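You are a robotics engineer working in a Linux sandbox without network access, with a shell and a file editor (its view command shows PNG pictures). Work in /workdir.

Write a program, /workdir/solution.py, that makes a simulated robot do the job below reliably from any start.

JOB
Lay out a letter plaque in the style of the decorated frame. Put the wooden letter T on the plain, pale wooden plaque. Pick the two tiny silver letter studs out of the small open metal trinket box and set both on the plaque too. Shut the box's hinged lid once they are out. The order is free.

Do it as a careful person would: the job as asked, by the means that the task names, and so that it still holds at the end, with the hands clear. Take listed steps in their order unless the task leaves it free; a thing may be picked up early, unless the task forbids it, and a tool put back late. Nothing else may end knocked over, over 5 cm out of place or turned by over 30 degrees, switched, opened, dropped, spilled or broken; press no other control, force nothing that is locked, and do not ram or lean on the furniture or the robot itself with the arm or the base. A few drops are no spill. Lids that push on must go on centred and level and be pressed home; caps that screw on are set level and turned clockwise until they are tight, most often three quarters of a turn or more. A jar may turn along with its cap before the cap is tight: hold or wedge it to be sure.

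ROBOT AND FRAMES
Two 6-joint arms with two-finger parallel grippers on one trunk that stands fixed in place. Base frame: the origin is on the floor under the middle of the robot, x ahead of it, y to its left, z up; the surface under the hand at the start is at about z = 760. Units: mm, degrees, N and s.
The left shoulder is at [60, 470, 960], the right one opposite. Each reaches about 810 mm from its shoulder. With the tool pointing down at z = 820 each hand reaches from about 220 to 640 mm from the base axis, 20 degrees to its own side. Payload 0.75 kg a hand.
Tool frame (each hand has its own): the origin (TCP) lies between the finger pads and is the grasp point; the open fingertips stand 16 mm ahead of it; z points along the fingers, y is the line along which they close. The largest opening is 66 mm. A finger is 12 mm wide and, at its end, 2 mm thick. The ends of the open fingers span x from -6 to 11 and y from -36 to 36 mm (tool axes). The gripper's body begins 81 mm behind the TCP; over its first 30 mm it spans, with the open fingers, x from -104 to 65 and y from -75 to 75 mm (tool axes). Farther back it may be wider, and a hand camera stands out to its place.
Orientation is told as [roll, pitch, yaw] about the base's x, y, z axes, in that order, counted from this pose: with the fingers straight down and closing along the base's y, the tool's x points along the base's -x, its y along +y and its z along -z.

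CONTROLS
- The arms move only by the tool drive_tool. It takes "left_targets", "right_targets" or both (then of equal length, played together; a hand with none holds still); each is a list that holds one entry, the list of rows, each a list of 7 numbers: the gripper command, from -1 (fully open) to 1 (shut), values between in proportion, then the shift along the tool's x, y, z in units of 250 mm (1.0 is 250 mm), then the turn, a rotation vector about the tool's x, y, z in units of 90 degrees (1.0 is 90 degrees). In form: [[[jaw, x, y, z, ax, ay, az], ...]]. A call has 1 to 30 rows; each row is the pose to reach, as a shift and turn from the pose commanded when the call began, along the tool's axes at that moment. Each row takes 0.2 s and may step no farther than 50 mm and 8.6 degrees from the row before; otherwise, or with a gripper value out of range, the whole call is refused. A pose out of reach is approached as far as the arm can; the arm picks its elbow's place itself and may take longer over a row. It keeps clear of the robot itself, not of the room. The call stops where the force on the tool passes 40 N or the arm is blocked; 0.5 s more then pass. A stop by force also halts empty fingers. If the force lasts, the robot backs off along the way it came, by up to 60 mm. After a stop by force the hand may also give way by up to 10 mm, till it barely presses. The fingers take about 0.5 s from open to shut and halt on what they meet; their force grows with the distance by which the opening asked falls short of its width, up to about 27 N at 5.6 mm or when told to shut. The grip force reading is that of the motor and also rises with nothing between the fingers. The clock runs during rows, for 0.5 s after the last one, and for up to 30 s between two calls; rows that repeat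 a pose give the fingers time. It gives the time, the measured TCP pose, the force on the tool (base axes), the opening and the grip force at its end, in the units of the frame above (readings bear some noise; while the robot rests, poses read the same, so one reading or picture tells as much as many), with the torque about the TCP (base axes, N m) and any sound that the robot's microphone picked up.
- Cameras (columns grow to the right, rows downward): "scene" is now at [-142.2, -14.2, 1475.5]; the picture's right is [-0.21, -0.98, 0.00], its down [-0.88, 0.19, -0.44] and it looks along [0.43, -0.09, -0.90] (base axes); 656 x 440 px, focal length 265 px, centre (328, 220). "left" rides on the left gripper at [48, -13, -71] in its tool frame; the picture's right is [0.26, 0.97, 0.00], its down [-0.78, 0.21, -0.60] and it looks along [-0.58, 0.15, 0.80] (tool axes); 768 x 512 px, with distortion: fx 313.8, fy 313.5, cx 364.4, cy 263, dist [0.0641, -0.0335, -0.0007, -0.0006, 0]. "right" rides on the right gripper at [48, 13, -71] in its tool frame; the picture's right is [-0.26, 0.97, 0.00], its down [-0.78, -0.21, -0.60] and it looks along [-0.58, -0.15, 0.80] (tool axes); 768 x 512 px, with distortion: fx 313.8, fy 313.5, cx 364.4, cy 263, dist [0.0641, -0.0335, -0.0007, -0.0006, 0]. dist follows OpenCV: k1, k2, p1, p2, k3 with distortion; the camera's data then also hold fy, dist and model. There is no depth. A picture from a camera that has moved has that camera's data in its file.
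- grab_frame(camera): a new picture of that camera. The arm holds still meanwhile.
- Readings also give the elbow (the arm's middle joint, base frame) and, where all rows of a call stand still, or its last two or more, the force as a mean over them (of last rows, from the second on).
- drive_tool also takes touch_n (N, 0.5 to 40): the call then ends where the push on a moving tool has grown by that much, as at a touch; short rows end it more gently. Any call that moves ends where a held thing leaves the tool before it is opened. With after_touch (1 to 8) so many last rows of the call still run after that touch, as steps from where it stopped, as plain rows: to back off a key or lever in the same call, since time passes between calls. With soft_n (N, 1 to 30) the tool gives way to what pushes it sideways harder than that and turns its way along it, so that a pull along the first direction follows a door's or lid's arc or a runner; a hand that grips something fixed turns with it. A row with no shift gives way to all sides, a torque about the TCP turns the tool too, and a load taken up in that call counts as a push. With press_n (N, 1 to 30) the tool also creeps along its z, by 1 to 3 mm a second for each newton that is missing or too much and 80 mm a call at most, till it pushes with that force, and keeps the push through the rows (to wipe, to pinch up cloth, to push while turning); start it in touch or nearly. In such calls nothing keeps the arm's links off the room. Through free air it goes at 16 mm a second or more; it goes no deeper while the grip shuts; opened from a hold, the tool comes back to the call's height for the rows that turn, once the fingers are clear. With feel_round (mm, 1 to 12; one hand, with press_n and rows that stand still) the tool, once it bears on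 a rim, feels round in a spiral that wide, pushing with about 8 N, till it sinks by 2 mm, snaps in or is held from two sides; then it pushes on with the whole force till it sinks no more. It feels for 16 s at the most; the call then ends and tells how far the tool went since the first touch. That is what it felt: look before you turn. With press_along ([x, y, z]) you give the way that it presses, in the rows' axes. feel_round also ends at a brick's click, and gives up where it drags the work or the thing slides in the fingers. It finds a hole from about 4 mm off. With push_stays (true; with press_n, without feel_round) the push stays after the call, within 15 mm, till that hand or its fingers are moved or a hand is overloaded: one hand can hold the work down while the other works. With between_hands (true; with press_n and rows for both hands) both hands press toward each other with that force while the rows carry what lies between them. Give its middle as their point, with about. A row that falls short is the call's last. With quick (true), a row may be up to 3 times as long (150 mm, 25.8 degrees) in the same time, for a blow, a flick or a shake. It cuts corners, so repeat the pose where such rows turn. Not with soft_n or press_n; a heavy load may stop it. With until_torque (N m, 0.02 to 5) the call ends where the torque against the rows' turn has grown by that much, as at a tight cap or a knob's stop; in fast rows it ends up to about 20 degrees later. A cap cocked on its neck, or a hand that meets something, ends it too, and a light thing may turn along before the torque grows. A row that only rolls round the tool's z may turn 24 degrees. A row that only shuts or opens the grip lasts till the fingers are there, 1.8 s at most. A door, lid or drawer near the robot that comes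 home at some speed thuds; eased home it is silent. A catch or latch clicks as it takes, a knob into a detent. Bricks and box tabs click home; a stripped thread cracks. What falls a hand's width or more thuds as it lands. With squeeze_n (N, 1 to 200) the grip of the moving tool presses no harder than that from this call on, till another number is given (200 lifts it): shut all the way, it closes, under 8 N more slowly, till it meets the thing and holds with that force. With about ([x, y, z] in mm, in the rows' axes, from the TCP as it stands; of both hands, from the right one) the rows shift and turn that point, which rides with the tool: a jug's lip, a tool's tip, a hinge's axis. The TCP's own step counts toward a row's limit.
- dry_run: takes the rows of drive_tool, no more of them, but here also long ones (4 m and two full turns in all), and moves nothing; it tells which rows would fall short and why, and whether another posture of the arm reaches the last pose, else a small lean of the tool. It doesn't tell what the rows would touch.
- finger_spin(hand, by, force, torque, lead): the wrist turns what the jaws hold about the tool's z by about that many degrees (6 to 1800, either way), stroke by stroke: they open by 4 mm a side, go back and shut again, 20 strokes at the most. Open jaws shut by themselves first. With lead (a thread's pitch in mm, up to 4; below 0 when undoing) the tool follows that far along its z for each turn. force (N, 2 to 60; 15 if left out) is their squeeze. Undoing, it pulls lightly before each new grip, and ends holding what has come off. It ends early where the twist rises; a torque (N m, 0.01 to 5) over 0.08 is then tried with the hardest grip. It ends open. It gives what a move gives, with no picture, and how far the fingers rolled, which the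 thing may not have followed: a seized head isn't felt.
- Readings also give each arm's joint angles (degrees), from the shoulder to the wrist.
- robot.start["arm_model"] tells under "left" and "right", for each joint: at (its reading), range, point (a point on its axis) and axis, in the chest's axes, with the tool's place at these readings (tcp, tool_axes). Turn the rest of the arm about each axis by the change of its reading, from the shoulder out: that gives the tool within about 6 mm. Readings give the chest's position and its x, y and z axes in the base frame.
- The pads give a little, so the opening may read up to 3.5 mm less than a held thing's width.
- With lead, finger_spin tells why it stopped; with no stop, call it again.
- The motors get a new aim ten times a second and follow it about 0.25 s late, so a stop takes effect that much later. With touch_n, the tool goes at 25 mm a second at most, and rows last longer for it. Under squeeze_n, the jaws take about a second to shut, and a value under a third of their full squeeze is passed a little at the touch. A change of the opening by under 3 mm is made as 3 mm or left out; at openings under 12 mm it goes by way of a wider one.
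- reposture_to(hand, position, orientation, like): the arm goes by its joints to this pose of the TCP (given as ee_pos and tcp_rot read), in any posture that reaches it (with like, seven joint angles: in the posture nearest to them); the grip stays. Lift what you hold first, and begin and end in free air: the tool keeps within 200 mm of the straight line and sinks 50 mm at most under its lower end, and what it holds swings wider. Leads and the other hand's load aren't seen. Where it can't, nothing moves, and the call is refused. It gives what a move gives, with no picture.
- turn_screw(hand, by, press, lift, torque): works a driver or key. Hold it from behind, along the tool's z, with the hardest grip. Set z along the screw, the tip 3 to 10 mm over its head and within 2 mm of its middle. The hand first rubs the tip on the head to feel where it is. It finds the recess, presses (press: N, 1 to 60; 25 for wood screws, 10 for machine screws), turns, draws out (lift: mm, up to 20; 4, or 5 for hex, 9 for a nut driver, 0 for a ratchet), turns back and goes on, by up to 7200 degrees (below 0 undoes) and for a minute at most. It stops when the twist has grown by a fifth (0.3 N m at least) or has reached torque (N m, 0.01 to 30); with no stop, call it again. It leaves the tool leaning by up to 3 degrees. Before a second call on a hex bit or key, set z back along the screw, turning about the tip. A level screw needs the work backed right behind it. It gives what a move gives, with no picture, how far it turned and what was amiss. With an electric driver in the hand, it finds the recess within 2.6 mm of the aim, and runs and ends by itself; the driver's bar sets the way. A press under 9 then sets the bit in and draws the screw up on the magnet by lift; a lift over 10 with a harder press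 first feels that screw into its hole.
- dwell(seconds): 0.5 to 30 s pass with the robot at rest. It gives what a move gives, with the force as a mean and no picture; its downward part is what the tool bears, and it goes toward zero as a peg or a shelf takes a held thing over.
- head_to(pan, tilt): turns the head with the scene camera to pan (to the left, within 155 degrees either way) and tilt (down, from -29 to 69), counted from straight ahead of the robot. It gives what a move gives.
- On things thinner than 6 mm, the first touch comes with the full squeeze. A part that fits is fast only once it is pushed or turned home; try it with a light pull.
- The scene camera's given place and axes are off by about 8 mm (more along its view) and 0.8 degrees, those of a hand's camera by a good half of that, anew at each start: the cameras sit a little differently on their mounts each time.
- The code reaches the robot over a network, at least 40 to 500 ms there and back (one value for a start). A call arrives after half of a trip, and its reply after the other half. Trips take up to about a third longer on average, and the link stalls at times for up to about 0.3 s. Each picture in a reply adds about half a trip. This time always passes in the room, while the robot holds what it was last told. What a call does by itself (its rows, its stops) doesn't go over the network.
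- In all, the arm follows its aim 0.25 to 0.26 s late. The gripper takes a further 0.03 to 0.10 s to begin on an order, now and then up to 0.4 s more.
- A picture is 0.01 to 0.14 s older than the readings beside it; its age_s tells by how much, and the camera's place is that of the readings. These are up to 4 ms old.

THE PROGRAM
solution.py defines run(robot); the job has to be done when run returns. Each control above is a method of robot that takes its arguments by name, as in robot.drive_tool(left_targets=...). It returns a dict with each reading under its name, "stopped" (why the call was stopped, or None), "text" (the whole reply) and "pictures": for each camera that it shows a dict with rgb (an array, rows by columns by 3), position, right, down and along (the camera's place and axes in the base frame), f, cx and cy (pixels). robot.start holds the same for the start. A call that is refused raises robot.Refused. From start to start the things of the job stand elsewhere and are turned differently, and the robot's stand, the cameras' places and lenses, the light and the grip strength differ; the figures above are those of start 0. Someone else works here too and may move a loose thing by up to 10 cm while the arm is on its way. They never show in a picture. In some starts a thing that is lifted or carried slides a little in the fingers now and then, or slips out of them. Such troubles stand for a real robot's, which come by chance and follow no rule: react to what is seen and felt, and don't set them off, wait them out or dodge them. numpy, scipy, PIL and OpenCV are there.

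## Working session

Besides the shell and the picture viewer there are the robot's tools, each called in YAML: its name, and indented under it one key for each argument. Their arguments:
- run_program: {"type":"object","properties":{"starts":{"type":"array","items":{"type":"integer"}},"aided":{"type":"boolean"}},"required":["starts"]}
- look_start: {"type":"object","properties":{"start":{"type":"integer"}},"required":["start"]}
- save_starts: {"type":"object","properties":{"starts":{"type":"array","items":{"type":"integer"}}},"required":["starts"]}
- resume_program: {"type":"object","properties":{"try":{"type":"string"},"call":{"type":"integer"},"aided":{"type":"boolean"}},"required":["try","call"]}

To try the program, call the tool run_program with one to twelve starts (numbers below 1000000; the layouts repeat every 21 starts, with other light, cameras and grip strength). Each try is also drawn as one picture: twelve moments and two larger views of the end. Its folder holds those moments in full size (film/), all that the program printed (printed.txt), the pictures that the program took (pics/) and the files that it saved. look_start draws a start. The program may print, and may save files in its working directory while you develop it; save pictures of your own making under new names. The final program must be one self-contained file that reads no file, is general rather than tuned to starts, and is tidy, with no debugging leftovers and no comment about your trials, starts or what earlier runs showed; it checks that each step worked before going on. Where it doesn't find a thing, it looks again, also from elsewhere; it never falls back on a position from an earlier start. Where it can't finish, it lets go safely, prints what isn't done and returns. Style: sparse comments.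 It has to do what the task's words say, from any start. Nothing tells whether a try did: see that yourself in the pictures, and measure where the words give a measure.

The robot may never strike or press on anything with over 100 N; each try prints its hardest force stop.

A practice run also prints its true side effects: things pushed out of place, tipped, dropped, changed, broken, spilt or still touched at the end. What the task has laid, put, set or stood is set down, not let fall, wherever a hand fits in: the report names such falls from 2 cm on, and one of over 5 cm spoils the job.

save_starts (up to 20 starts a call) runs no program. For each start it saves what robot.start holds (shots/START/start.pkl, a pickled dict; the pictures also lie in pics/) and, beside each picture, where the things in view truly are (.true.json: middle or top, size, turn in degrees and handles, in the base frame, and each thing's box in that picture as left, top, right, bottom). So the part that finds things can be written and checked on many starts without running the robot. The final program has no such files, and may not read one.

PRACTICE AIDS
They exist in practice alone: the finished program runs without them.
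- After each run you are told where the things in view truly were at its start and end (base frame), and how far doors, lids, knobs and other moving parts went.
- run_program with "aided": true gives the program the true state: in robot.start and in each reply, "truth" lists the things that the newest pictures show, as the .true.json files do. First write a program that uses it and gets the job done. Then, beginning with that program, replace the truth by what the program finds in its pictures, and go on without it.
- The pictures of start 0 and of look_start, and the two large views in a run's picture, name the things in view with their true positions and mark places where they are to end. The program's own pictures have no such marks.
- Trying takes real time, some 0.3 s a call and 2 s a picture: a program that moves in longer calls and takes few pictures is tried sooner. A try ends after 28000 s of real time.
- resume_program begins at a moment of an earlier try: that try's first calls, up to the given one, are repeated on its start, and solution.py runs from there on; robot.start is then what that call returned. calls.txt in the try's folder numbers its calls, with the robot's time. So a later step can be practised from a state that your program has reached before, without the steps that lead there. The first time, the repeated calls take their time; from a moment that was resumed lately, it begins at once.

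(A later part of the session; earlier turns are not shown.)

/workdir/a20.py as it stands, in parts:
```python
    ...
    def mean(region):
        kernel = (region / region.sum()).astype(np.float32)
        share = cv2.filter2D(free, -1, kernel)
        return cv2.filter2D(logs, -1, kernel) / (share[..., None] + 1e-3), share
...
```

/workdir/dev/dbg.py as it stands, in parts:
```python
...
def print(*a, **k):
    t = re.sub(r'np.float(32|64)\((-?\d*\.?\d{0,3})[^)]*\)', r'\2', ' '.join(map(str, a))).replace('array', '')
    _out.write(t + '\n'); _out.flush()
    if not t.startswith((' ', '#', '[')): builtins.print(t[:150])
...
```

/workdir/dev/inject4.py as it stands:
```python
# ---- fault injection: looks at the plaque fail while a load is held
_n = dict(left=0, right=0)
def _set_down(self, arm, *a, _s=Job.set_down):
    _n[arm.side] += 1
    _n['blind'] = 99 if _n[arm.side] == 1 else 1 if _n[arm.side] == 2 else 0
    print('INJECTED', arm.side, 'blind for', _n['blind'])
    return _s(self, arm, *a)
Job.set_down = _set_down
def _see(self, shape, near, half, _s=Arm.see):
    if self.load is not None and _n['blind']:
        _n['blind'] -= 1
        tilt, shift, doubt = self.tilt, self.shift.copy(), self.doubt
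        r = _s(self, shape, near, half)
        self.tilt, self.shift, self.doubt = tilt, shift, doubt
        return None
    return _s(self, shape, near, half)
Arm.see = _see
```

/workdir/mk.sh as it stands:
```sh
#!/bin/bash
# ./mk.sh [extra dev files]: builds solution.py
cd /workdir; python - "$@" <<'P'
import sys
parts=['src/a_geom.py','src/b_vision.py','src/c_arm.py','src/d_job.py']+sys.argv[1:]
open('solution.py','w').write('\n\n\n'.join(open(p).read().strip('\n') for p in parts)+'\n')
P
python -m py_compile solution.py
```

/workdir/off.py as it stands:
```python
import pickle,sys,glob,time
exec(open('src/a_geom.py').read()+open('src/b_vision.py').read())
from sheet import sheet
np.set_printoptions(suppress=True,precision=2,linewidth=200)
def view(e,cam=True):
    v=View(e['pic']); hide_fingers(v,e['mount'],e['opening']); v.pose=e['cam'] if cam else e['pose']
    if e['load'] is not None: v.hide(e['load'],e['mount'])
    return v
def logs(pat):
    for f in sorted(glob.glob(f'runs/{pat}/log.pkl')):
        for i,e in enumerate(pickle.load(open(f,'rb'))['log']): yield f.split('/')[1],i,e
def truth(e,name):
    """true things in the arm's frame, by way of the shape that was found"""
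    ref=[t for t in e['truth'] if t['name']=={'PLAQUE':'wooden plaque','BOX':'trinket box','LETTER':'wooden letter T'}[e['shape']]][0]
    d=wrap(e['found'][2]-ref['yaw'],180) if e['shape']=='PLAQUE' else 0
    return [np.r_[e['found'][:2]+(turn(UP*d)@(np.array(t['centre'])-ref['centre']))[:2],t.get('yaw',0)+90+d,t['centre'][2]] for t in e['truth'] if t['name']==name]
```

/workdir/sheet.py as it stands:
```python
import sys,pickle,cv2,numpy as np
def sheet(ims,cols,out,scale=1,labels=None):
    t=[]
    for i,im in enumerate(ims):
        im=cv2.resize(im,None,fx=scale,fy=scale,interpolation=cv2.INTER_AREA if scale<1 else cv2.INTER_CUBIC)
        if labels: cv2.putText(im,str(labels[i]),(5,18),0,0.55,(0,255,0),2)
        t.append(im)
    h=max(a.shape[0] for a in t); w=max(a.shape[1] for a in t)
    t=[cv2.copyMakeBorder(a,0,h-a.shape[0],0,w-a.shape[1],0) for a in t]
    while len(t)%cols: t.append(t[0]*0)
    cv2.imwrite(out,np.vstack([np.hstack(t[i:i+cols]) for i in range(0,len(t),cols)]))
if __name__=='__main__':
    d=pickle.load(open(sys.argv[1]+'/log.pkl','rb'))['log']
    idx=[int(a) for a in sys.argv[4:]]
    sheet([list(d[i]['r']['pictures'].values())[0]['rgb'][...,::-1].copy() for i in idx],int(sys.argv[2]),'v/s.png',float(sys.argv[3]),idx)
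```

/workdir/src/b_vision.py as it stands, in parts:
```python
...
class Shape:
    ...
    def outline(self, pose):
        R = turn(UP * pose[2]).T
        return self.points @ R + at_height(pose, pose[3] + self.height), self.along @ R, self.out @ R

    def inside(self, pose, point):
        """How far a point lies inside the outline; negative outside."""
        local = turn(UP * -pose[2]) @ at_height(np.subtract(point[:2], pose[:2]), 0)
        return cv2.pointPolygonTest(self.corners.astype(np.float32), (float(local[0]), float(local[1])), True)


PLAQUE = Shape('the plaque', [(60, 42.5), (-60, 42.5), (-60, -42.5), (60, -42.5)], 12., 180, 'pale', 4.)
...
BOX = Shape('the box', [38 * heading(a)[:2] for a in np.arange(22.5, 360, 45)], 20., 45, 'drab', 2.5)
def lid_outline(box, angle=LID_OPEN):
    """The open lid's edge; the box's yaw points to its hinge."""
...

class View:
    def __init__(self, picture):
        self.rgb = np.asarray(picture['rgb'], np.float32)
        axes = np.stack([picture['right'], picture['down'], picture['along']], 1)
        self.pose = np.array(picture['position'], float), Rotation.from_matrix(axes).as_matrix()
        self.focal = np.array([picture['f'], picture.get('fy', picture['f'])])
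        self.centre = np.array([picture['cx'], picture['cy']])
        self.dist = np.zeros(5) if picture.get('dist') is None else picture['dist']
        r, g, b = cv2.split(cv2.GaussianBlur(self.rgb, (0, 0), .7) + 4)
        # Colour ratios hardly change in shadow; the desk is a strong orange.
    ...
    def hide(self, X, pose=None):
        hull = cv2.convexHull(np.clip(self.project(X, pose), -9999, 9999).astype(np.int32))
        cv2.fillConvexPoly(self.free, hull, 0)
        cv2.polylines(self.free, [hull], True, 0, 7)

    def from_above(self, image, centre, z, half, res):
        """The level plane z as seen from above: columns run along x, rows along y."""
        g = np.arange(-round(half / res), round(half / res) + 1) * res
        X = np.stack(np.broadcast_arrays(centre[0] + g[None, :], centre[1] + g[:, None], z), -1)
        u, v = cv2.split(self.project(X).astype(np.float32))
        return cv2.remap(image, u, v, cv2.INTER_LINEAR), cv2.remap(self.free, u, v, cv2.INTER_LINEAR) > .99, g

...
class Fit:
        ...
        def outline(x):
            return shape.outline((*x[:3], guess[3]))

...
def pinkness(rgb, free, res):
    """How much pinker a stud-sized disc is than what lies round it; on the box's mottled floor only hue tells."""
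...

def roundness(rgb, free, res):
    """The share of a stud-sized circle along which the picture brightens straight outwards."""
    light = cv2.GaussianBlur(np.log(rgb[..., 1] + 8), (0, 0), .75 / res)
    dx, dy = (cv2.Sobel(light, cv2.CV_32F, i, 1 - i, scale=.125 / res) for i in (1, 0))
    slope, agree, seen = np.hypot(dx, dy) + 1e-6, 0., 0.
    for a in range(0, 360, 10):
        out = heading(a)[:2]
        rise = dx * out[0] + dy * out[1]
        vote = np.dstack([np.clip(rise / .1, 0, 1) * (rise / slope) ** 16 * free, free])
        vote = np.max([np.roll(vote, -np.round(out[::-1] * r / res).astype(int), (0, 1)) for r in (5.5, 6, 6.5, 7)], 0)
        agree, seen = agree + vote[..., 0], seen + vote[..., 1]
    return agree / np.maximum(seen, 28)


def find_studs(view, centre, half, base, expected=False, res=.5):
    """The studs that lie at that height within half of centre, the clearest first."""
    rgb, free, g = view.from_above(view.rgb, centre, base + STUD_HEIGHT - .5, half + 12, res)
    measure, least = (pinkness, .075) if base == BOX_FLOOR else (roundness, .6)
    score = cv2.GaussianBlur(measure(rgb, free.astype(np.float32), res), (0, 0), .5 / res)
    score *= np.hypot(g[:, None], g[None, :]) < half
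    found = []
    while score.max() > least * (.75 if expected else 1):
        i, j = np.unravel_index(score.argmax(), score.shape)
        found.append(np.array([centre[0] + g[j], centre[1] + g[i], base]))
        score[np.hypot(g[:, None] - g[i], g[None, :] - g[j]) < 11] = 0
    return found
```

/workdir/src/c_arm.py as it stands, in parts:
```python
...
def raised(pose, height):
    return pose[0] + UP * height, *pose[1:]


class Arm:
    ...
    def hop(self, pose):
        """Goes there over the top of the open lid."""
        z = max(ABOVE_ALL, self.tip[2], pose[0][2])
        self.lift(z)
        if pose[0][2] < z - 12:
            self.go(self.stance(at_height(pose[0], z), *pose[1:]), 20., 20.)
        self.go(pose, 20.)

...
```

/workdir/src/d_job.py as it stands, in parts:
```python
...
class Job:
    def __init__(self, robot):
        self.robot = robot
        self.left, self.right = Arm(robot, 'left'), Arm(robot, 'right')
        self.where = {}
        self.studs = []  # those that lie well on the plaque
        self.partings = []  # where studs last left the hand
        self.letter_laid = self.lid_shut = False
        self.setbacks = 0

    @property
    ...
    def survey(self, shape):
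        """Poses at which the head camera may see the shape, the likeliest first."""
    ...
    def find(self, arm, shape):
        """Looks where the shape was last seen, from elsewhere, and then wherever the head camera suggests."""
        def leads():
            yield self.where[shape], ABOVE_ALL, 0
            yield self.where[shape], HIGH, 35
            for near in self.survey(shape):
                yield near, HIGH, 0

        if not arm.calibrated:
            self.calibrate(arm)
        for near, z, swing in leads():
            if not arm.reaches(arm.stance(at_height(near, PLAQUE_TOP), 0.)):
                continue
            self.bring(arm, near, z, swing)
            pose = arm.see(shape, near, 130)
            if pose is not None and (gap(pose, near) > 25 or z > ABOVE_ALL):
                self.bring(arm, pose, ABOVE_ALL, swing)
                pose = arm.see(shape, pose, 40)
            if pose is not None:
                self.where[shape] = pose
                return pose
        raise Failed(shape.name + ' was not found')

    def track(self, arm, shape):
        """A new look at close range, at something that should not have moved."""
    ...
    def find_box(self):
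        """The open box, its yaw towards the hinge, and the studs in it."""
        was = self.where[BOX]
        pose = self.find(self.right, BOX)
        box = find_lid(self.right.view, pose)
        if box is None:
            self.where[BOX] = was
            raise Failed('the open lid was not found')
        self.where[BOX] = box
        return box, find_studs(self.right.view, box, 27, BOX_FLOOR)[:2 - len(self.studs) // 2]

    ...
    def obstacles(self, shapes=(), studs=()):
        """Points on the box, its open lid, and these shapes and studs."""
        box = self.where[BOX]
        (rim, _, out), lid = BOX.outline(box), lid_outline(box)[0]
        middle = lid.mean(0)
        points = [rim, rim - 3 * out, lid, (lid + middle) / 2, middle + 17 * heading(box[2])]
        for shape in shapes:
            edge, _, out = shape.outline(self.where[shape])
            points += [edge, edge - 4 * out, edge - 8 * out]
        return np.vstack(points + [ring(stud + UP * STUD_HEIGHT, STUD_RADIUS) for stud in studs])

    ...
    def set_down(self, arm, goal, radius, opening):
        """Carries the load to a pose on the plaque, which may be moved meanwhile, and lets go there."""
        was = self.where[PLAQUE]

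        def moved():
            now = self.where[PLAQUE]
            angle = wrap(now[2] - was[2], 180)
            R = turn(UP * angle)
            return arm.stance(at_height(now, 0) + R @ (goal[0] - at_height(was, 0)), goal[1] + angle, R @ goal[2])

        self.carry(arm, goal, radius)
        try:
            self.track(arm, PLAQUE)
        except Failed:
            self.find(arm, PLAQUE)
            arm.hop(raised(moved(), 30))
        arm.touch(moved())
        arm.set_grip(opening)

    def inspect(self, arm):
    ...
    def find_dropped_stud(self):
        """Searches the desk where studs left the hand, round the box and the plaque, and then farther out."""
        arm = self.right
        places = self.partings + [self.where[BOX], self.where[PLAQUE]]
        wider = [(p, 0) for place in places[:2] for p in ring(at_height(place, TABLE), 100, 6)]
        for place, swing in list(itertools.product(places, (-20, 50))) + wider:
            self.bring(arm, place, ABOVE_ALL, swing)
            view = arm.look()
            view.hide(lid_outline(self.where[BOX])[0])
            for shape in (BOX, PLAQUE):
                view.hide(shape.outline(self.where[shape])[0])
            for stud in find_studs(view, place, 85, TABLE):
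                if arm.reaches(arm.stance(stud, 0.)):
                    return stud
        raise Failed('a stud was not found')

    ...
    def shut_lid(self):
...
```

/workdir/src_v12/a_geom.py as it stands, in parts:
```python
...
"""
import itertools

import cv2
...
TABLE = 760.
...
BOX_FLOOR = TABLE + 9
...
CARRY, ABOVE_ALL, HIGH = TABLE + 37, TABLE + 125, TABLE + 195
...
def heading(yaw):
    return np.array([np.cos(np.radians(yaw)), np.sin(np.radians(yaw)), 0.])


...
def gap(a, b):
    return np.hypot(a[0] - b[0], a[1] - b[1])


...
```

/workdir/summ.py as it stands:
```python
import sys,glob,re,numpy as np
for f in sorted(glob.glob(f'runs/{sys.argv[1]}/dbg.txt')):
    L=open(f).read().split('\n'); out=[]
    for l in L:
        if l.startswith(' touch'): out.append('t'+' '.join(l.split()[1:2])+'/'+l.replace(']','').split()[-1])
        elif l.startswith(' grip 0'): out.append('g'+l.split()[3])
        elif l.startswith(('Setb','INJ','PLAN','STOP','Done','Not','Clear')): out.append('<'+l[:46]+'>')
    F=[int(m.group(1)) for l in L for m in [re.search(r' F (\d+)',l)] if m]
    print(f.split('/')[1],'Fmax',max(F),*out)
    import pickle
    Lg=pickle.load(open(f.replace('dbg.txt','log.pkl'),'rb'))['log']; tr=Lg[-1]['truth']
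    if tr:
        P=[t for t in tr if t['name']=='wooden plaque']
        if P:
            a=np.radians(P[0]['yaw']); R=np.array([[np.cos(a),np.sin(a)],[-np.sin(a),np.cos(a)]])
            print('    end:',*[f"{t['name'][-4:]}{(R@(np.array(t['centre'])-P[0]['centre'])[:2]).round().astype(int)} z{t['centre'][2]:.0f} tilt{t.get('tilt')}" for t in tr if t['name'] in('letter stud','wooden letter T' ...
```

```bash
cd /workdir && cat > a32.py <<'P'
exec(open('off.py').read())
from multiprocessing import Pool
cv2.setNumThreads(1)
def rn(rgb, free, res, mode, ch=1):
    light = cv2.GaussianBlur(np.log(rgb[..., ch] + 8), (0, 0), .75 / res)
    dx, dy = (cv2.Sobel(light, cv2.CV_32F, i, 1 - i, scale=.125 / res) for i in (1, 0))
    slope, agree, seen = np.hypot(dx, dy) + 1e-6, 0., 0.
    for a in range(0, 360, 10):
        out = heading(a)[:2].astype(np.float32)
        rise = dx * out[0] + dy * out[1]
        rise = abs(rise) if mode==0 else rise*mode
        vote = np.dstack([np.clip(rise / .1, 0, 1) * (rise / slope) ** 16 * free, free])
        vote = np.max([np.roll(vote, -np.round(out[::-1] * r / res).astype(int), (0, 1)) for r in (5.5, 6, 6.5, 7)], 0)
        agree, seen = agree + vote[..., 0], seen + vote[..., 1]
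    return agree / np.maximum(seen, 28)
def peaks(score,g,centre,half):
    score=cv2.GaussianBlur(score.astype(np.float32),(0,0),1)*(np.hypot(g[:, None], g[None, :]) < half); out=[]
    while score.max()>.2 and len(out)<8:
        i, j = np.unravel_index(score.argmax(), score.shape)
        out.append((np.array([centre[0] + g[j], centre[1] + g[i]]),score[i,j]))
        score[np.hypot(g[:, None] - g[i], g[None, :] - g[j]) < 11] = 0
    return out
items=[]
for run,i,e in logs('0[12][0-9]_*'):
    if not e.get('truth') or run<'012' or run[:3] in('016','017','018','019'): continue
    for c,h,b,r in e.get('studs',[]):
        if b==772 and h>20 and e.get('shape')=='PLAQUE': items.append((run,i,e,c,h,b))
        if b==760 and h>20: items.append((run,i,e,c,h,b))
def job(it):
    run,i,e,c,h,b=it; v=view(e)
    if b==772: st=[(s,t.get('tilt')) for s,t in zip(truth(e,'letter stud'),[t for t in e['truth'] if t['name']=='letter stud']) if abs(s[3]-774)<2]; tol=7
    else:
        st=[(np.array(t['centre']),t.get('tilt')) for t in e['truth'] if t['name']=='letter stud']; tol=15
    rgb, free, g = v.from_above(v.rgb, c, b+2.5, h + 12, .5); free=free.astype(np.float32)
    out={}
    for name,(m,ch) in dict(dark=(1,1),absg=(0,1),absb=(0,2),bright=(-1,1),brightb=(-1,2)).items():
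        P=peaks(rn(rgb,free,.5,m,ch),g,c,h)
        out[name]=([(max([q for p,q in P if gap(p,s)<tol],default=0),t) for s,t in st if gap(s,c)<h-5 and (b==772 or s[2]<764)],
                   max([(q,tuple(p.round())) for p,q in P if all(gap(p,s)>tol+(b==760)*10 for s,_ in st) and (b==760 or PLAQUE.inside(c,p)>0)],default=(0,0)))
    return run,i,b,out
if __name__=='__main__':
    print(len(items))
    with Pool(2) as p: R=p.map(job,items)
    pickle.dump(R,open('v/a32.pkl','wb'))
    for b in (772,760):
        for name in R[0][3]:
            up=sorted((round(float(q),2),r[-7:],i) for r,i,bb,o in R if bb==b for q,t in o[name][0] if (t or 0)<90)
            fl=sorted(round(float(q),2) for r,i,bb,o in R if bb==b for q,t in o[name][0] if (t or 0)>90)
            F=sorted(((round(float(o[name][1][0]),2),r,i) for r,i,bb,o in R if bb==b),reverse=True)
            print(b,name,len(up),'up',up[:4],'\n   flipped',fl,'\n   false',F[:5])
P
time python a32.py
```

```text
378
772 dark 114 up [(0.81, '_start3', 70), (0.83, '_start3', 63), (0.84, '_start3', 88), (0.84, 'start12', 57)] 
   flipped [0.3, 0.32, 0.36, 0.36, 0.38, 0.51, 0.54, 0.54, 0.56, 0.56, 0.64, 0.66, 0.69, 0.71, 0.79, 0.82, 0.82, 0.82, 0.82, 0.82, 0.82, 0.83, 0.9, 0.91, 0.92, 0.92, 0.93, 0.93, 0.93, 0.95] 
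   false [(0.85, '014_start12', 23), (0.82, '014_start12', 18), (0.79, '014_start11', 31), (0.78, '014_start11', 23), (0.77, '014_start11', 27)]
772 absg 114 up [(0.81, '_start3', 70), (0.85, '_start3', 63), (0.85, '_start3', 88), (0.85, 'start12', 57)] 
   flipped [0.43, 0.47, 0.54, 0.54, 0.54, 0.72, 0.74, 0.75, 0.75, 0.78, 0.78, 0.79, 0.8, 0.82, 0.83, 0.84, 0.84, 0.86, 0.86, 0.86, 0.86, 0.88, 0.9, 0.91, 0.92, 0.92, 0.93, 0.93, 0.93, 0.95] 
   false [(0.86, '014_start12', 23), (0.86, '014_start11', 31), (0.84, '014_start12', 18), (0.8, '014_start11', 27), (0.79, '014_start11', 23)]
772 absb 114 up [(0.79, '_start3', 70), (0.8, 'start12', 82), (0.82, '_start3', 64), (0.82, '_start3', 88)] 
   flipped [0.81, 0.82, 0.82, 0.82, 0.83, 0.86, 0.86, 0.86, 0.87, 0.87, 0.87, 0.87, 0.88, 0.88, 0.88, 0.88, 0.89, 0.89, 0.89, 0.9, 0.9, 0.91, 0.91, 0.93, 0.93, 0.93, 0.93, 0.94, 0.94, 0.95] 
   false [(0.84, '014_start11', 31), (0.83, '014_start12', 23), (0.83, '014_start12', 18), (0.8, '014_start11', 23), (0.79, '014_start11', 27)]
772 bright 114 up [(0.0, '_start1', 33), (0.0, '_start1', 37), (0.0, '_start3', 19), (0.0, '_start3', 24)] 
   flipped [0.0, 0.0, 0.0, 0.0, 0.0, 0.0, 0.0, 0.0, 0.0, 0.0, 0.0, 0.0, 0.0, 0.0, 0.0, 0.0, 0.26, 0.37, 0.4, 0.42, 0.43, 0.47, 0.51, 0.54, 0.54, 0.54, 0.55, 0.59, 0.62, 0.69] 
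   false [(0.38, '014_start3', 43), (0.35, '014_start7', 15), (0.34, '013_start7', 27), (0.34, '013_start3', 19), (0.34, '013_start3', 9)]
772 brightb 114 up [(0.0, '_start1', 33), (0.0, '_start1', 33), (0.0, '_start1', 37), (0.0, '_start1', 37)] 
   flipped [0.0, 0.0, 0.0, 0.0, 0.0, 0.0, 0.0, 0.0, 0.0, 0.0, 0.0, 0.0, 0.0, 0.0, 0.0, 0.0, 0.43, 0.6, 0.63, 0.64, 0.73, 0.77, 0.79, 0.81, 0.87, 0.88, 0.89, 0.9, 0.91, 0.93] 
   false [(0.37, '013_start7', 27), (0.37, '013_start3', 10), (0.36, '014_start7', 15), (0.36, '014_start3', 43), (0.36, '013_start3', 28)]
760 dark 20 up [(0.0, '_start7', 23), (0.0, '_start7', 27), (0.0, 'start12', 33), (0.4, '_start7', 26)] 
   flipped [0.75, 0.95] 
   false [(0.67, '022_start18', 49), (0.67, '022_start18', 39), (0.52, '014_start11', 69), (0.52, '014_start11', 64), (0.52, '012_start7', 96)]
760 absg 20 up [(0.0, '_start7', 23), (0.0, '_start7', 25), (0.0, '_start7', 26), (0.0, '_start7', 27)] 
   flipped [0.84, 0.95] 
   false [(0.78, '022_start18', 39), (0.68, '022_start18', 49), (0.57, '014_start7', 38), (0.57, '014_start3', 49), (0.56, '014_start7', 25)]
760 absb 20 up [(0.0, '_start7', 23), (0.0, '_start7', 25), (0.0, '_start7', 26), (0.0, '_start7', 27)] 
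   flipped [0.92, 0.93] 
   false [(0.83, '012_start12', 138), (0.83, '012_start12', 108), (0.82, '012_start12', 46), (0.8, '012_start12', 118), (0.8, '012_start12', 98)]
760 bright 20 up [(0.0, '_start3', 49), (0.0, '_start7', 23), (0.0, '_start7', 27), (0.0, '_start7', 39)] 
   flipped [0.0, 0.0] 
   false [(0.49, '012_start12', 140), (0.49, '012_start12', 76), (0.48, '014_start7', 36), (0.48, '014_start7', 26), (0.48, '014_start11', 69)]
760 brightb 20 up [(0.0, '_start3', 49), (0.0, '_start7', 23), (0.0, '_start7', 26), (0.0, '_start7', 27)] 
   flipped [0.23, 0.79] 
   false [(0.83, '012_start12', 138), (0.83, '012_start12', 108), (0.82, '012_start12', 46), (0.8, '012_start12', 118), (0.8, '012_start12', 98)]
real	4m32.559s
user	7m27.845s
sys	1m17.642s
```

```bash
cd /workdir && python - <<'P'
import pickle,numpy as np
R=pickle.load(open('v/a32.pkl','rb'))
for b in (772,760):
  for name in ('dark','absg','absb'):
    F=sorted(((round(float(o[name][1][0]),2),r[-9:],i,tuple(map(int,np.atleast_1d(o[name][1][1])))) for r,i,bb,o in R if bb==b),reverse=True)
    print(b,name,len(F),*F[:16],sep='\n  ' if name=='absb' else ' ')
P
cat > a33.py <<'P'
exec(open('off.py').read())
ims=[];labs=[]
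R=pickle.load(open('v/a32.pkl','rb'))
F=sorted(((float(o['absb'][1][0]),r,i,o['absb'][1][1],bb) for r,i,bb,o in R),reverse=True)
sel=[f for f in F if f[4]==772][:12]+[f for f in F if f[4]==760][:24:2]
for q,r,i,p,b in sel:
    e=pickle.load(open(f'runs/{r}/log.pkl','rb'))['log'][i]; v=view(e)
    im=v.from_above(v.rgb,p,b+2.5,30,.3)[0].astype(np.uint8)[...,::-1].copy(); ims.append(im); labs.append('%.2f %s %d'%(q,r[-7:],i))
sheet(ims,6,'v/s.png',1,labs)
P
python a33.py
```

```text
772 dark 184 (0.85, '4_start12', 23, (363, 139)) (0.82, '4_start12', 18, (362, 139)) (0.79, '4_start11', 31, (449, -29)) (0.78, '4_start11', 23, (450, -28)) (0.77, '4_start11', 27, (449, -28)) (0.43, '_start221', 21, (434, -49)) (0.43, '12_start9', 19, (446, 40)) (0.43, '12_start9', 15, (443, 40)) (0.42, '3_start11', 14, (454, 1)) (0.42, '13_start3', 24, (330, 108)) (0.42, '12_start9', 29, (444, 40)) (0.42, '12_start9', 24, (432, 24)) (0.41, '_start221', 45, (448, -48)) (0.41, '4_start11', 60, (437, -43)) (0.41, '4_start11', 36, (437, -43)) (0.41, '2_start18', 78, (367, 45))
772 absg 184 (0.86, '4_start12', 23, (363, 139)) (0.86, '4_start11', 31, (449, -29)) (0.84, '4_start12', 18, (362, 139)) (0.8, '4_start11', 27, (449, -28)) (0.79, '4_start11', 23, (450, -28)) (0.48, '14_start7', 15, (368, -53)) (0.44, '_start221', 21, (434, -49)) (0.43, '3_start12', 37, (322, 152)) (0.43, '14_start3', 43, (347, 157)) (0.43, '13_start3', 24, (330, 108)) (0.43, '12_start9', 29, (444, 40)) (0.43, '12_start9', 19, (446, 40)) (0.43, '12_start9', 15, (443, 40)) (0.42, '3_start11', 14, (454, 1)) (0.42, '2_start18', 78, (367, 45)) (0.42, '12_start9', 24, (432, 24))
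772
  absb
  184
  (0.84, '4_start11', 31, (449, -29))
  (0.83, '4_start12', 23, (363, 139))
  (0.83, '4_start12', 18, (362, 139))
  (0.8, '4_start11', 23, (450, -28))
  (0.79, '4_start11', 27, (449, -28))
  (0.45, '_start221', 21, (434, -49))
  (0.45, '12_start9', 15, (431, 23))
  (0.44, '12_start9', 19, (446, 40))
  (0.43, '3_start11', 14, (454, 1))
  (0.43, '2_start18', 78, (368, 45))
  (0.43, '13_start3', 24, (330, 108))
  (0.43, '12_start9', 29, (445, 41))
  (0.42, '3_start12', 37, (322, 152))
  (0.42, '14_start3', 43, (346, 156))
  (0.41, '4_start11', 36, (437, -43))
  (0.41, '2_start18', 66, (367, 43))
760 dark 194 (0.67, '2_start18', 49, (494, -111)) (0.67, '2_start18', 39, (491, -112)) (0.52, '4_start11', 69, (534, -183)) (0.52, '4_start11', 64, (532, -174)) (0.52, '12_start7', 96, (313, 59)) (0.52, '12_start7', 30, (305, 55)) (0.5, '4_start11', 44, (536, -194)) (0.5, '14_start7', 25, (412, -130)) (0.5, '13_start7', 23, (382, -79)) (0.49, '4_start11', 68, (480, -199)) (0.49, '4_start11', 45, (476, -195)) (0.49, '4_start11', 40, (531, -178)) (0.49, '2_start12', 159, (300, 192)) (0.49, '2_start12', 119, (298, 192)) (0.49, '14_start7', 35, (414, -131)) (0.48, '4_start11', 54, (585, -148))
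760 absg 194 (0.78, '2_start18', 39, (491, -113)) (0.68, '2_start18', 49, (494, -111)) (0.57, '14_start7', 38, (390, -46)) (0.57, '14_start3', 49, (491, -55)) (0.56, '4_start11', 69, (530, -170)) (0.56, '14_start7', 25, (412, -130)) (0.55, '4_start11', 65, (535, -219)) (0.55, '4_start11', 54, (500, -229)) (0.55, '4_start11', 44, (537, -218)) (0.55, '4_start11', 40, (531, -178)) (0.55, '14_start7', 35, (414, -130)) (0.54, '4_start11', 64, (532, -174)) (0.53, '4_start11', 45, (474, -196)) (0.53, '13_start7', 23, (356, -104)) (0.52, '4_start11', 68, (508, -138)) (0.52, '4_start11', 41, (510, -188))
760
  absb
  194
  (0.83, '2_start12', 138, (452, 242))
  (0.83, '2_start12', 108, (452, 242))
  (0.82, '2_start12', 46, (451, 245))
  (0.8, '2_start12', 118, (446, 242))
  (0.8, '2_start12', 98, (452, 243))
  (0.8, '2_start12', 74, (451, 246))
  (0.79, '2_start12', 88, (446, 242))
  (0.79, '2_start12', 63, (453, 248))
  (0.79, '2_start12', 35, (453, 249))
  (0.78, '2_start12', 148, (446, 242))
  (0.78, '2_start12', 128, (448, 242))
  (0.77, '2_start12', 158, (448, 242))
  (0.75, '2_start18', 39, (490, -112))
  (0.74, '2_start18', 48, (302, 82))
  (0.74, '2_start18', 38, (301, 84))
  (0.72, '4_start11', 40, (519, -256))
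```

View /workdir/v/s.png

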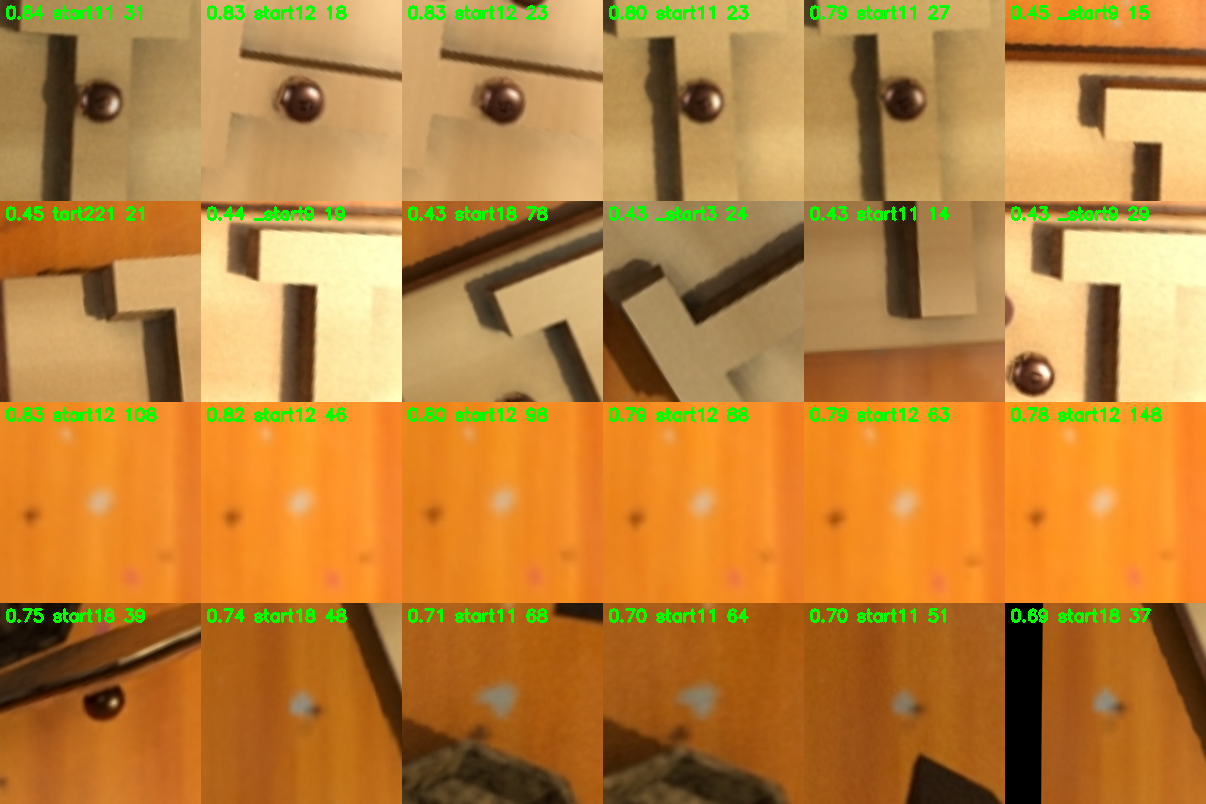

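```bash
cd /workdir && python - <<'P'
def sub(path, old, new):
    s=open(path).read(); assert s.count(old)==1, (path, old, s.count(old)); open(path,'w').write(s.replace(old,new))
G,V,A,J='src/a_geom.py','src/b_vision.py','src/c_arm.py','src/d_job.py'
sub(G,"import itertools\n","import contextlib\nimport itertools\n")
sub(V,'''def roundness(rgb, free, res):
    """The share of a stud-sized circle along which the picture brightens straight outwards."""
    light = cv2.GaussianBlur(np.log(rgb[..., 1] + 8), (0, 0), .75 / res)
''','''def roundness(rgb, free, res, on_desk):
    """The share of a stud-sized circle that shows as an edge. Studs may glare, but on the desk pale spots are paint."""
    light = cv2.GaussianBlur(np.log(rgb[..., 1 if on_desk else 2] + 8), (0, 0), .75 / res)
''')
sub(V,'''        vote = np.dstack([np.clip(rise / .1, 0, 1) * (rise / slope) ** 16 * free, free])
''','''        vote = np.dstack([np.clip((rise if on_desk else abs(rise)) / .1, 0, 1) * (rise / slope) ** 16 * free, free])
''')
sub(V,'''    measure, least = (pinkness, .075) if base == BOX_FLOOR else (roundness, .6)
    score = cv2.GaussianBlur(measure(rgb, free.astype(np.float32), res), (0, 0), .5 / res)
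    score *= np.hypot(g[:, None], g[None, :]) < half
''','''    patch = rgb, free.astype(np.float32), res
    score, least = (pinkness(*patch), .075) if base == BOX_FLOOR else (roundness(*patch, base == TABLE), .6)
    score = cv2.GaussianBlur(score, (0, 0), .5 / res) * (np.hypot(g[:, None], g[None, :]) < half)
''')
sub(V,'''class View:
''','''def lid_points(box):
    """Points on the open lid and its knob."""
    edge = lid_outline(box)[0]
    middle = edge.mean(0)
    return np.vstack([edge, (edge + middle) / 2, middle + 17 * heading(box[2])])


class View:
''')
sub(J,'''        box = self.where[BOX]
        (rim, _, out), lid = BOX.outline(box), lid_outline(box)[0]
        middle = lid.mean(0)
        points = [rim, rim - 3 * out, lid, (lid + middle) / 2, middle + 17 * heading(box[2])]
''','''        rim, _, out = BOX.outline(self.where[BOX])
        points = [rim, rim - 3 * out, lid_points(self.where[BOX])]
''')
sub(J,"view.hide(lid_outline(self.where[BOX])[0])","view.hide(lid_points(self.where[BOX]))")
sub(J,'''        """Looks where the shape was last seen, from elsewhere, and then wherever the head camera suggests."""''',
'''        """Looks where the shape was last seen, from elsewhere, and, if empty-handed, where the head camera suggests."""''')
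sub(J,'''            for near in self.survey(shape):
                yield near, HIGH, 0
''','''            if arm.load is None:
                yield from ((near, HIGH, 0) for near in self.survey(shape))
''')
sub(J,'''            arm.hop(raised(moved(), 30))
''','''            arm.hop(raised(moved(), 30))
            with contextlib.suppress(Failed):
                self.track(arm, PLAQUE)
''')
sub(J,'''        if box is None:
            self.where[BOX] = was
            raise''','''        self.lid_misses = self.lid_misses + 1 if box is None else 0
        if box is None:
            self.where[BOX] = was
            self.lid_shut = self.lid_misses >= 3  # open from none of three sides
            raise''')
sub(J,"        self.setbacks = 0\n","        self.setbacks = self.lid_misses = 0\n")
P
./mk.sh; awk 'length>120{print FILENAME": "FNR}' solution.py; cat > a34.py <<'P'
exec(open('off.py').read())
L=pickle.load(open('runs/022_start18/log.pkl','rb'))['log']
ims=[]
for i in (39,49):
    e=L[i]; v=view(e); box=np.array([445.9,-150.9,67.2,760.]); v.hide(lid_points(box)); v.hide(BOX.outline(box)[0])
    c,h,b,r=e['studs'][0]; print(i,r,find_studs(v,c,h,b))
    im=np.array(e['pic']['rgb'])[...,::-1].copy(); cc,_=cv2.findContours((v.free>.5).astype(np.uint8),cv2.RETR_LIST,cv2.CHAIN_APPROX_SIMPLE); cv2.drawContours(im,cc,-1,(0,255,0),1); ims.append(im[:330])
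for i in (43,51):
    e=L[i]; c,h,b,r=e['studs'][1]; print(i,r,find_studs(view(e),c,h,b))
sheet(ims,2,'v/s.png')
P
python a34.py
```

```text
39 [array([474.48, -50.95, 760.  ]), array([ 490.98, -112.45,  760.  ])] [array([474.48, -50.95, 760.  ])]
49 [array([ 493.98, -111.45,  760.  ])] []
43 [array([369.84,  75.28, 772.  ])] [array([435.34,  47.78, 772.  ]), array([369.84,  75.28, 772.  ])]
51 [array([369.54,  75.42, 772.  ])] [array([435.04,  47.92, 772.  ]), array([369.54,  74.92, 772.  ])]
```

View /workdir/v/s.png

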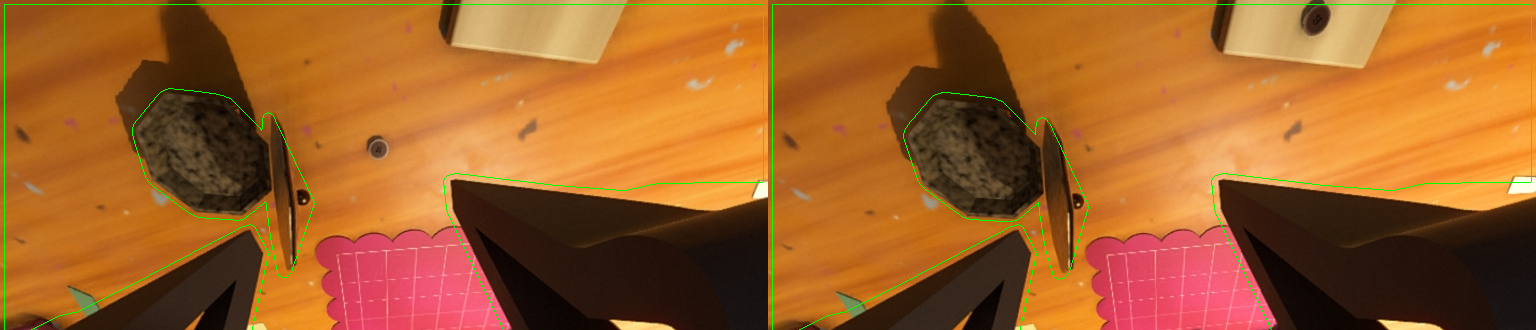

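```bash
cd /workdir && cat > dev/inject5.py <<'P'
# ---- fault injection: the lid is shut behind the program's back once the box is empty
def _lay(self, _l=Job.lay_stud):
    if len(self.partings) >= 3 and not _n.get('shut') and not self.find_box()[1]:
        _n['shut'] = 1
        self.shut_lid(); self.lid_shut = False
        print('INJECTED lid shut')
    return _l(self)
Job.lay_stud = _lay
P
./mk.sh dev/dbg.py dev/inject4.py dev/inject5.py
```

```text
(no output)
```

run_program:
  starts: [18,20,19]
  aided: true

```text
start 18: the program ran to its end; ended at 528 s after 272 calls; force stops 0; side effects: none; picture: runs/023_start18/film.png
truly, at the start (base frame, mm): wooden letter T middle [427.0, 199.0, 764.0], turned -121.0 degrees; wooden plaque middle [394.0, 60.0, 766.0], turned -23.0 degrees; letter stud middle [436.0, -136.0, 771.0], turned -90.0 degrees; letter stud middle [428.0, -161.0, 771.0], turned -90.0 degrees; trinket box lid middle [459.0, -105.0, 816.0], turned to 105.0 degrees (shut 0.0, open 105.0); trinket box middle [440.0, -150.0, 770.0], turned -90.0 degrees; hole press lever middle [566.0, -410.0, 895.0], turned to -0.0 degrees (shut 0.0, open 30.0); chipboard scrap middle [540.0, -201.0, 761.0], turned -65.0 degrees; chipboard scrap middle [532.0, -330.0, 761.0], turned -20.0 degrees; hole press pin middle [615.0, -410.0, 830.0], slid to -0.0 (shut 0.0, open 22.0); self-adhesive rose middle [620.0, -280.0, 766.0], turned -16.0 degrees; waxed backing card middle [630.0, -258.0, 760.0], turned -98.0 degrees; self-adhesive rose middle [640.0, -235.0, 766.0], turned -53.0 degrees; hole press middle [602.0, -410.0, 810.0], turned -90.0 degrees; chipboard scrap middle [601.0, 239.0, 761.0], turned -105.0 degrees;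 ink pad middle [590.0, 330.0, 768.0], turned -90.0 degrees
truly, at the end (base frame, mm): wooden letter T middle [395.0, 59.0, 776.0], turned 158.0 degrees; wooden plaque middle [394.0, 61.0, 766.0], turned -22.0 degrees; letter stud middle [430.0, 46.0, 774.0], turned -13.0 degrees; letter stud middle [363.0, 71.0, 774.0], turned -74.0 degrees; trinket box lid middle [449.0, -149.0, 783.0], turned to -0.0 degrees (shut 0.0, open 105.0); hole press lever middle [566.0, -410.0, 895.0], turned to -0.0 degrees (shut 0.0, open 30.0); rubber stamp middle [550.0, 440.0, 774.0], turned -90.0 degrees; chipboard scrap middle [532.0, -330.0, 761.0], turned -20.0 degrees; hole press pin middle [615.0, -410.0, 830.0], slid to -0.0 (shut 0.0, open 22.0); ink pad middle [590.0, 330.0, 768.0], turned -90.0 degrees; rubber stamp middle [605.0, 440.0, 774.0], turned -85.0 degrees; embosser crank middle [543.0, -690.0, 872.0], turned to 0.0 degrees (shut 0.0, open 720.0); hole press middle [602.0, -410.0, 810.0], turned -90.0 degrees; trinket box middle [449.0, -149.0, 770.0], turned -90.0 degrees; left desk drawer middle [432.0, 550.0, 653.0], slid to 0.0 (shut 0.0, open 320.0); right desk drawer middle [431.0, -550.0, 653.0], slid to 0.0 (shut 0.0, open 320.0)
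truly, parts that move: trinket box lid turns from 0 (shut) to 105 (open) degrees: 105 at the start, -0 to 105 on the way, -0 at the end; hole press lever turns from 0 (shut) to 30 (open) degrees: -0 at the start, -0 to -0 on the way, -0 at the end; hole press pin slides from 0 (shut) to 22 (open) mm: -0 at the start, -0 to -0 on the way, -0 at the end; embosser crank turns from 0 (shut) to 720 (open) degrees: 0 at the start, 0 to 0 on the way, 0 at the end; right desk drawer slides from 0 (shut) to 320 (open) mm: 0 at the start, 0 to 0 on the way, 0 at the end; left desk drawer slides from 0 (shut) to 320 (open) mm: 0 at the start, 0 to 0 on the way, 0 at the end; middle desk drawer slides from 0 (shut) to 320 (open) mm: 0 at the start, 0 to 0 on the way, 0 at the end
Setback: the letter T is not where it was
INJECTED left blind for 99
Setback: the plaque was not found
INJECTED left blind for 1
INJECTED right blind for 99
STOP stopped in row 7 (right hand): the held thing left the tool; the commanded pose is now the measured one
Setback: it slipped out of the fingers
INJECTED right blind for 1
INJECTED right blind for 0
INJECTED lid shut
Setback: the open lid was not found
Setback: the open lid was not found
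Setback: the open lid was not found
Done.

start 20: the program ran to its end; ended at 515 s after 273 calls; force stops 0; side effects: none; picture: runs/023_start20/film.png
truly, at the start (base frame, mm): wooden letter T middle [355.0, 194.0, 764.0], turned 106.0 degrees; wooden plaque middle [347.0, -22.0, 766.0], turned 146.0 degrees; letter stud middle [386.0, -136.0, 771.0], turned -90.0 degrees; letter stud middle [378.0, -161.0, 771.0], turned -90.0 degrees; trinket box lid middle [409.0, -105.0, 816.0], turned to 105.0 degrees (shut 0.0, open 105.0); hole press lever middle [516.0, -410.0, 895.0], turned to -0.0 degrees (shut 0.0, open 30.0); chipboard scrap middle [482.0, -330.0, 761.0], turned -20.0 degrees; hole press pin middle [565.0, -410.0, 830.0], slid to -0.0 (shut 0.0, open 22.0); chipboard scrap middle [490.0, -201.0, 761.0], turned -65.0 degrees; trinket box middle [390.0, -150.0, 770.0], turned -90.0 degrees; hole press middle [552.0, -410.0, 810.0], turned -90.0 degrees; self-adhesive rose middle [570.0, -280.0, 766.0], turned -16.0 degrees; waxed backing card middle [580.0, -258.0, 760.0], turned -98.0 degrees; self-adhesive rose middle [590.0, -235.0, 766.0], turned -53.0 degrees; pink craft mat middle [608.0, 0.0, 761.0], turned -103.0 degrees; chipboard scrap middle [551.0, 239.0, 761.0], turned -105.0 degrees
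truly, at the end (base frame, mm): wooden letter T middle [345.0, -21.0, 776.0], turned 147.0 degrees; wooden plaque middle [347.0, -21.0, 766.0], turned 146.0 degrees; letter stud middle [375.0, -34.0, 774.0], turned -173.0 degrees; trinket box lid middle [398.0, -149.0, 783.0], turned to -0.0 degrees (shut 0.0, open 105.0); hole press lever middle [516.0, -410.0, 895.0], turned to -0.0 degrees (shut 0.0, open 30.0); rubber stamp middle [500.0, 440.0, 774.0], turned -90.0 degrees; chipboard scrap middle [482.0, -330.0, 761.0], turned -20.0 degrees; ink pad middle [540.0, 330.0, 768.0], turned -90.0 degrees; hole press middle [552.0, -410.0, 810.0], turned -90.0 degrees; rubber stamp middle [555.0, 440.0, 774.0], turned -85.0 degrees; embosser crank middle [493.0, -690.0, 872.0], turned to 0.0 degrees (shut 0.0, open 720.0); trinket box middle [398.0, -149.0, 770.0], turned -92.0 degrees; chipboard scrap middle [490.0, -201.0, 761.0], turned -65.0 degrees; self-adhesive rose middle [570.0, -280.0, 766.0], turned -16.0 degrees; right desk drawer middle [381.0, -550.0, 653.0], slid to 0.0 (shut 0.0, open 320.0); left desk drawer middle [382.0, 550.0, 653.0], slid to 0.0 (shut 0.0, open 320.0)
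truly, parts that move: trinket box lid turns from 0 (shut) to 105 (open) degrees: 105 at the start, -0 to 105 on the way, -0 at the end; hole press lever turns from 0 (shut) to 30 (open) degrees: -0 at the start, -0 to -0 on the way, -0 at the end; hole press pin slides from 0 (shut) to 22 (open) mm: -0 at the start, -0 to -0 on the way, -0 at the end; embosser crank turns from 0 (shut) to 720 (open) degrees: 0 at the start, 0 to 0 on the way, 0 at the end; left desk drawer slides from 0 (shut) to 320 (open) mm: 0 at the start, 0 to 0 on the way, 0 at the end; right desk drawer slides from 0 (shut) to 320 (open) mm: 0 at the start, 0 to 0 on the way, 0 at the end
INJECTED left blind for 99
Setback: the plaque was not found
INJECTED left blind for 1
INJECTED right blind for 99
Setback: the plaque was not found
INJECTED right blind for 1
INJECTED right blind for 0
INJECTED lid shut
Setback: the open lid was not found
Setback: the open lid was not found
Setback: the open lid was not found
Done.

start 19: the program ran to its end; ended at 561 s after 277 calls; force stops 0; side effects: none; picture: runs/023_start19/film.png
truly, at the start (base frame, mm): wooden letter T middle [414.0, 204.0, 764.0], turned -133.0 degrees; wooden plaque middle [373.0, -26.0, 766.0], turned -37.0 degrees; letter stud middle [436.0, -136.0, 771.0], turned -90.0 degrees; letter stud middle [428.0, -161.0, 771.0], turned -90.0 degrees; trinket box lid middle [459.0, -105.0, 816.0], turned to 105.0 degrees (shut 0.0, open 105.0); hole press lever middle [566.0, -410.0, 895.0], turned to -0.0 degrees (shut 0.0, open 30.0); chipboard scrap middle [532.0, -330.0, 761.0], turned -20.0 degrees; hole press pin middle [615.0, -410.0, 830.0], slid to -0.0 (shut 0.0, open 22.0); trinket box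 middle [440.0, -150.0, 770.0], turned -90.0 degrees; chipboard scrap middle [540.0, -201.0, 761.0], turned -65.0 degrees; hole press middle [602.0, -410.0, 810.0], turned -90.0 degrees; self-adhesive rose middle [620.0, -280.0, 766.0], turned -16.0 degrees; waxed backing card middle [630.0, -258.0, 760.0], turned -98.0 degrees; self-adhesive rose middle [640.0, -235.0, 766.0], turned -53.0 degrees; chipboard scrap middle [731.0, -314.0, 761.0], turned -130.0 degrees; right desk drawer middle [431.0, -550.0, 653.0], slid to 0.0 (shut 0.0, open 320.0)
truly, at the end (base frame, mm): wooden letter T middle [362.0, -18.0, 776.0], turned 143.0 degrees; wooden plaque middle [371.0, -25.0, 766.0], turned -37.0 degrees; letter stud middle [394.0, -43.0, 774.0], turned -115.0 degrees; letter stud middle [403.0, -21.0, 774.0], turned -82.0 degrees; trinket box lid middle [446.0, -148.0, 783.0], turned to -0.0 degrees (shut 0.0, open 105.0); hole press lever middle [566.0, -410.0, 895.0], turned to -0.0 degrees (shut 0.0, open 30.0); rubber stamp middle [550.0, 440.0, 774.0], turned -90.0 degrees; chipboard scrap middle [532.0, -330.0, 761.0], turned -20.0 degrees; hole press pin middle [615.0, -410.0, 830.0], slid to -0.0 (shut 0.0, open 22.0); ink pad middle [590.0, 330.0, 768.0], turned -90.0 degrees; embosser crank middle [543.0, -690.0, 872.0], turned to 0.0 degrees (shut 0.0, open 720.0); hole press middle [602.0, -410.0, 810.0], turned -90.0 degrees; rubber stamp middle [605.0, 440.0, 774.0], turned -85.0 degrees; trinket box middle [446.0, -148.0, 770.0], turned -92.0 degrees; left desk drawer middle [432.0, 550.0, 653.0], slid to 0.0 (shut 0.0, open 320.0); right desk drawer middle [431.0, -550.0, 653.0], slid to 0.0 (shut 0.0, open 320.0)
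truly, parts that move: trinket box lid turns from 0 (shut) to 105 (open) degrees: 105 at the start, -0 to 105 on the way, -0 at the end; hole press lever turns from 0 (shut) to 30 (open) degrees: -0 at the start, -0 to -0 on the way, -0 at the end; hole press pin slides from 0 (shut) to 22 (open) mm: -0 at the start, -0 to -0 on the way, -0 at the end; right desk drawer slides from 0 (shut) to 320 (open) mm: 0 at the start, 0 to 0 on the way, 0 at the end; embosser crank turns from 0 (shut) to 720 (open) degrees: 0 at the start, 0 to 0 on the way, 0 at the end; left desk drawer slides from 0 (shut) to 320 (open) mm: 0 at the start, 0 to 0 on the way, 0 at the end; middle desk drawer slides from 0 (shut) to 320 (open) mm: 0 at the start, 0 to 0 on the way, 0 at the end
INJECTED left blind for 99
Setback: the plaque was not found
INJECTED left blind for 1
INJECTED right blind for 99
Setback: the plaque was not found
INJECTED right blind for 1
INJECTED right blind for 0
INJECTED lid shut
Setback: the open lid was not found
Setback: the open lid was not found
Setback: the open lid was not found
Done.
```

```bash
cd /workdir && python summ.py '023_*' && git status 2>/dev/null | head -1; ls runs | tail -4
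```

```text
023_start18 Fmax 30 <Setback: the letter T is not where it was> t-1.2/-0.9 g14.7 <INJECTED left blind for 99> t0.7/1. <Setback: the plaque was not found> t-2.0/-1.7 g14.7 <INJECTED left blind for 1> t2.3/2.3 t0.4/0.4 g11.5 <INJECTED right blind for 99> <STOP stopped in row 7 (right hand): the held t> <Setback: it slipped out of the fingers> t0.6/0.6 g11.5 <INJECTED right blind for 1> t0.9/2.3 t2.0/2.4 g11.5 <INJECTED right blind for 0> t1.5/3.2 g0.0 t-0.4/-0.4 <INJECTED lid shut> <Setback: the open lid was not found> <Setback: the open lid was not found> <Setback: the open lid was not found> <Done.>
    end: er T[ 2 -1] z776 tilt0 stud[39  0] z774 tilt180 stud[-32  -2] z774 tilt0
023_start19 Fmax 30 t-2.1/-1.4 g14.8 <INJECTED left blind for 99> t-1.6/-1.4 <Setback: the plaque was not found> t-1.9/-1.4 g14.8 <INJECTED left blind for 1> t1.0/1.2 t-0.1/-0.1 g11.6 <INJECTED right blind for 99> t-0.4/-0.4 <Setback: the plaque was not found> t0.1/0.1 g11.6 <INJECTED right blind for 1> t0.5/0.5 t-0.2/-0.2 g11.6 <INJECTED right blind for 0> t0.9/1.1 g0.0 t0.2/0.2 <INJECTED lid shut> <Setback: the open lid was not found> <Setback: the open lid was not found> <Setback: the open lid was not found> <Done.>
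    end: er T[-11   0] z776 tilt0 stud[29 -1] z774 tilt0 stud[23 22] z774 tilt0
023_start20 Fmax 30 t-0.6/-0.4 g15.0 <INJECTED left blind for 99> t0.1/0.6 <Setback: the plaque was not found> t-0.8/-0.5 g15.0 <INJECTED left blind for 1> t1.1/1.3 t0.3/0.3 g11.6 <INJECTED right blind for 99> t0.2/0.2 <Setback: the plaque was not found> t0.1/0.1 g11.6 <INJECTED right blind for 1> t1.1/1.1 t0.1/0.1 g11.6 <INJECTED right blind for 0> t0.6/0.6 g0.0 t0.9/0.9 <INJECTED lid shut> <Setback: the open lid was not found> <Setback: the open lid was not found> <Setback: the open lid was not found> <Done.>
    end: er T[2 1] z776 tilt0 stud[-30  -5] z774 tilt0 stud[36 -1] z774 tilt0
022_start221
023_start18
023_start19
023_start20
```

```bash
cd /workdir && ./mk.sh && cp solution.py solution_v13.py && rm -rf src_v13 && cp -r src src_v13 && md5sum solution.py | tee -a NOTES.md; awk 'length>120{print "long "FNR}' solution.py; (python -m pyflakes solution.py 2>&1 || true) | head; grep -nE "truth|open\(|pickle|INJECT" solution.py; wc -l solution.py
```

```text
8275f5f14195530952986456853f1c75  solution.py
python3.13: No module named pyflakes
1035 solution.py
```

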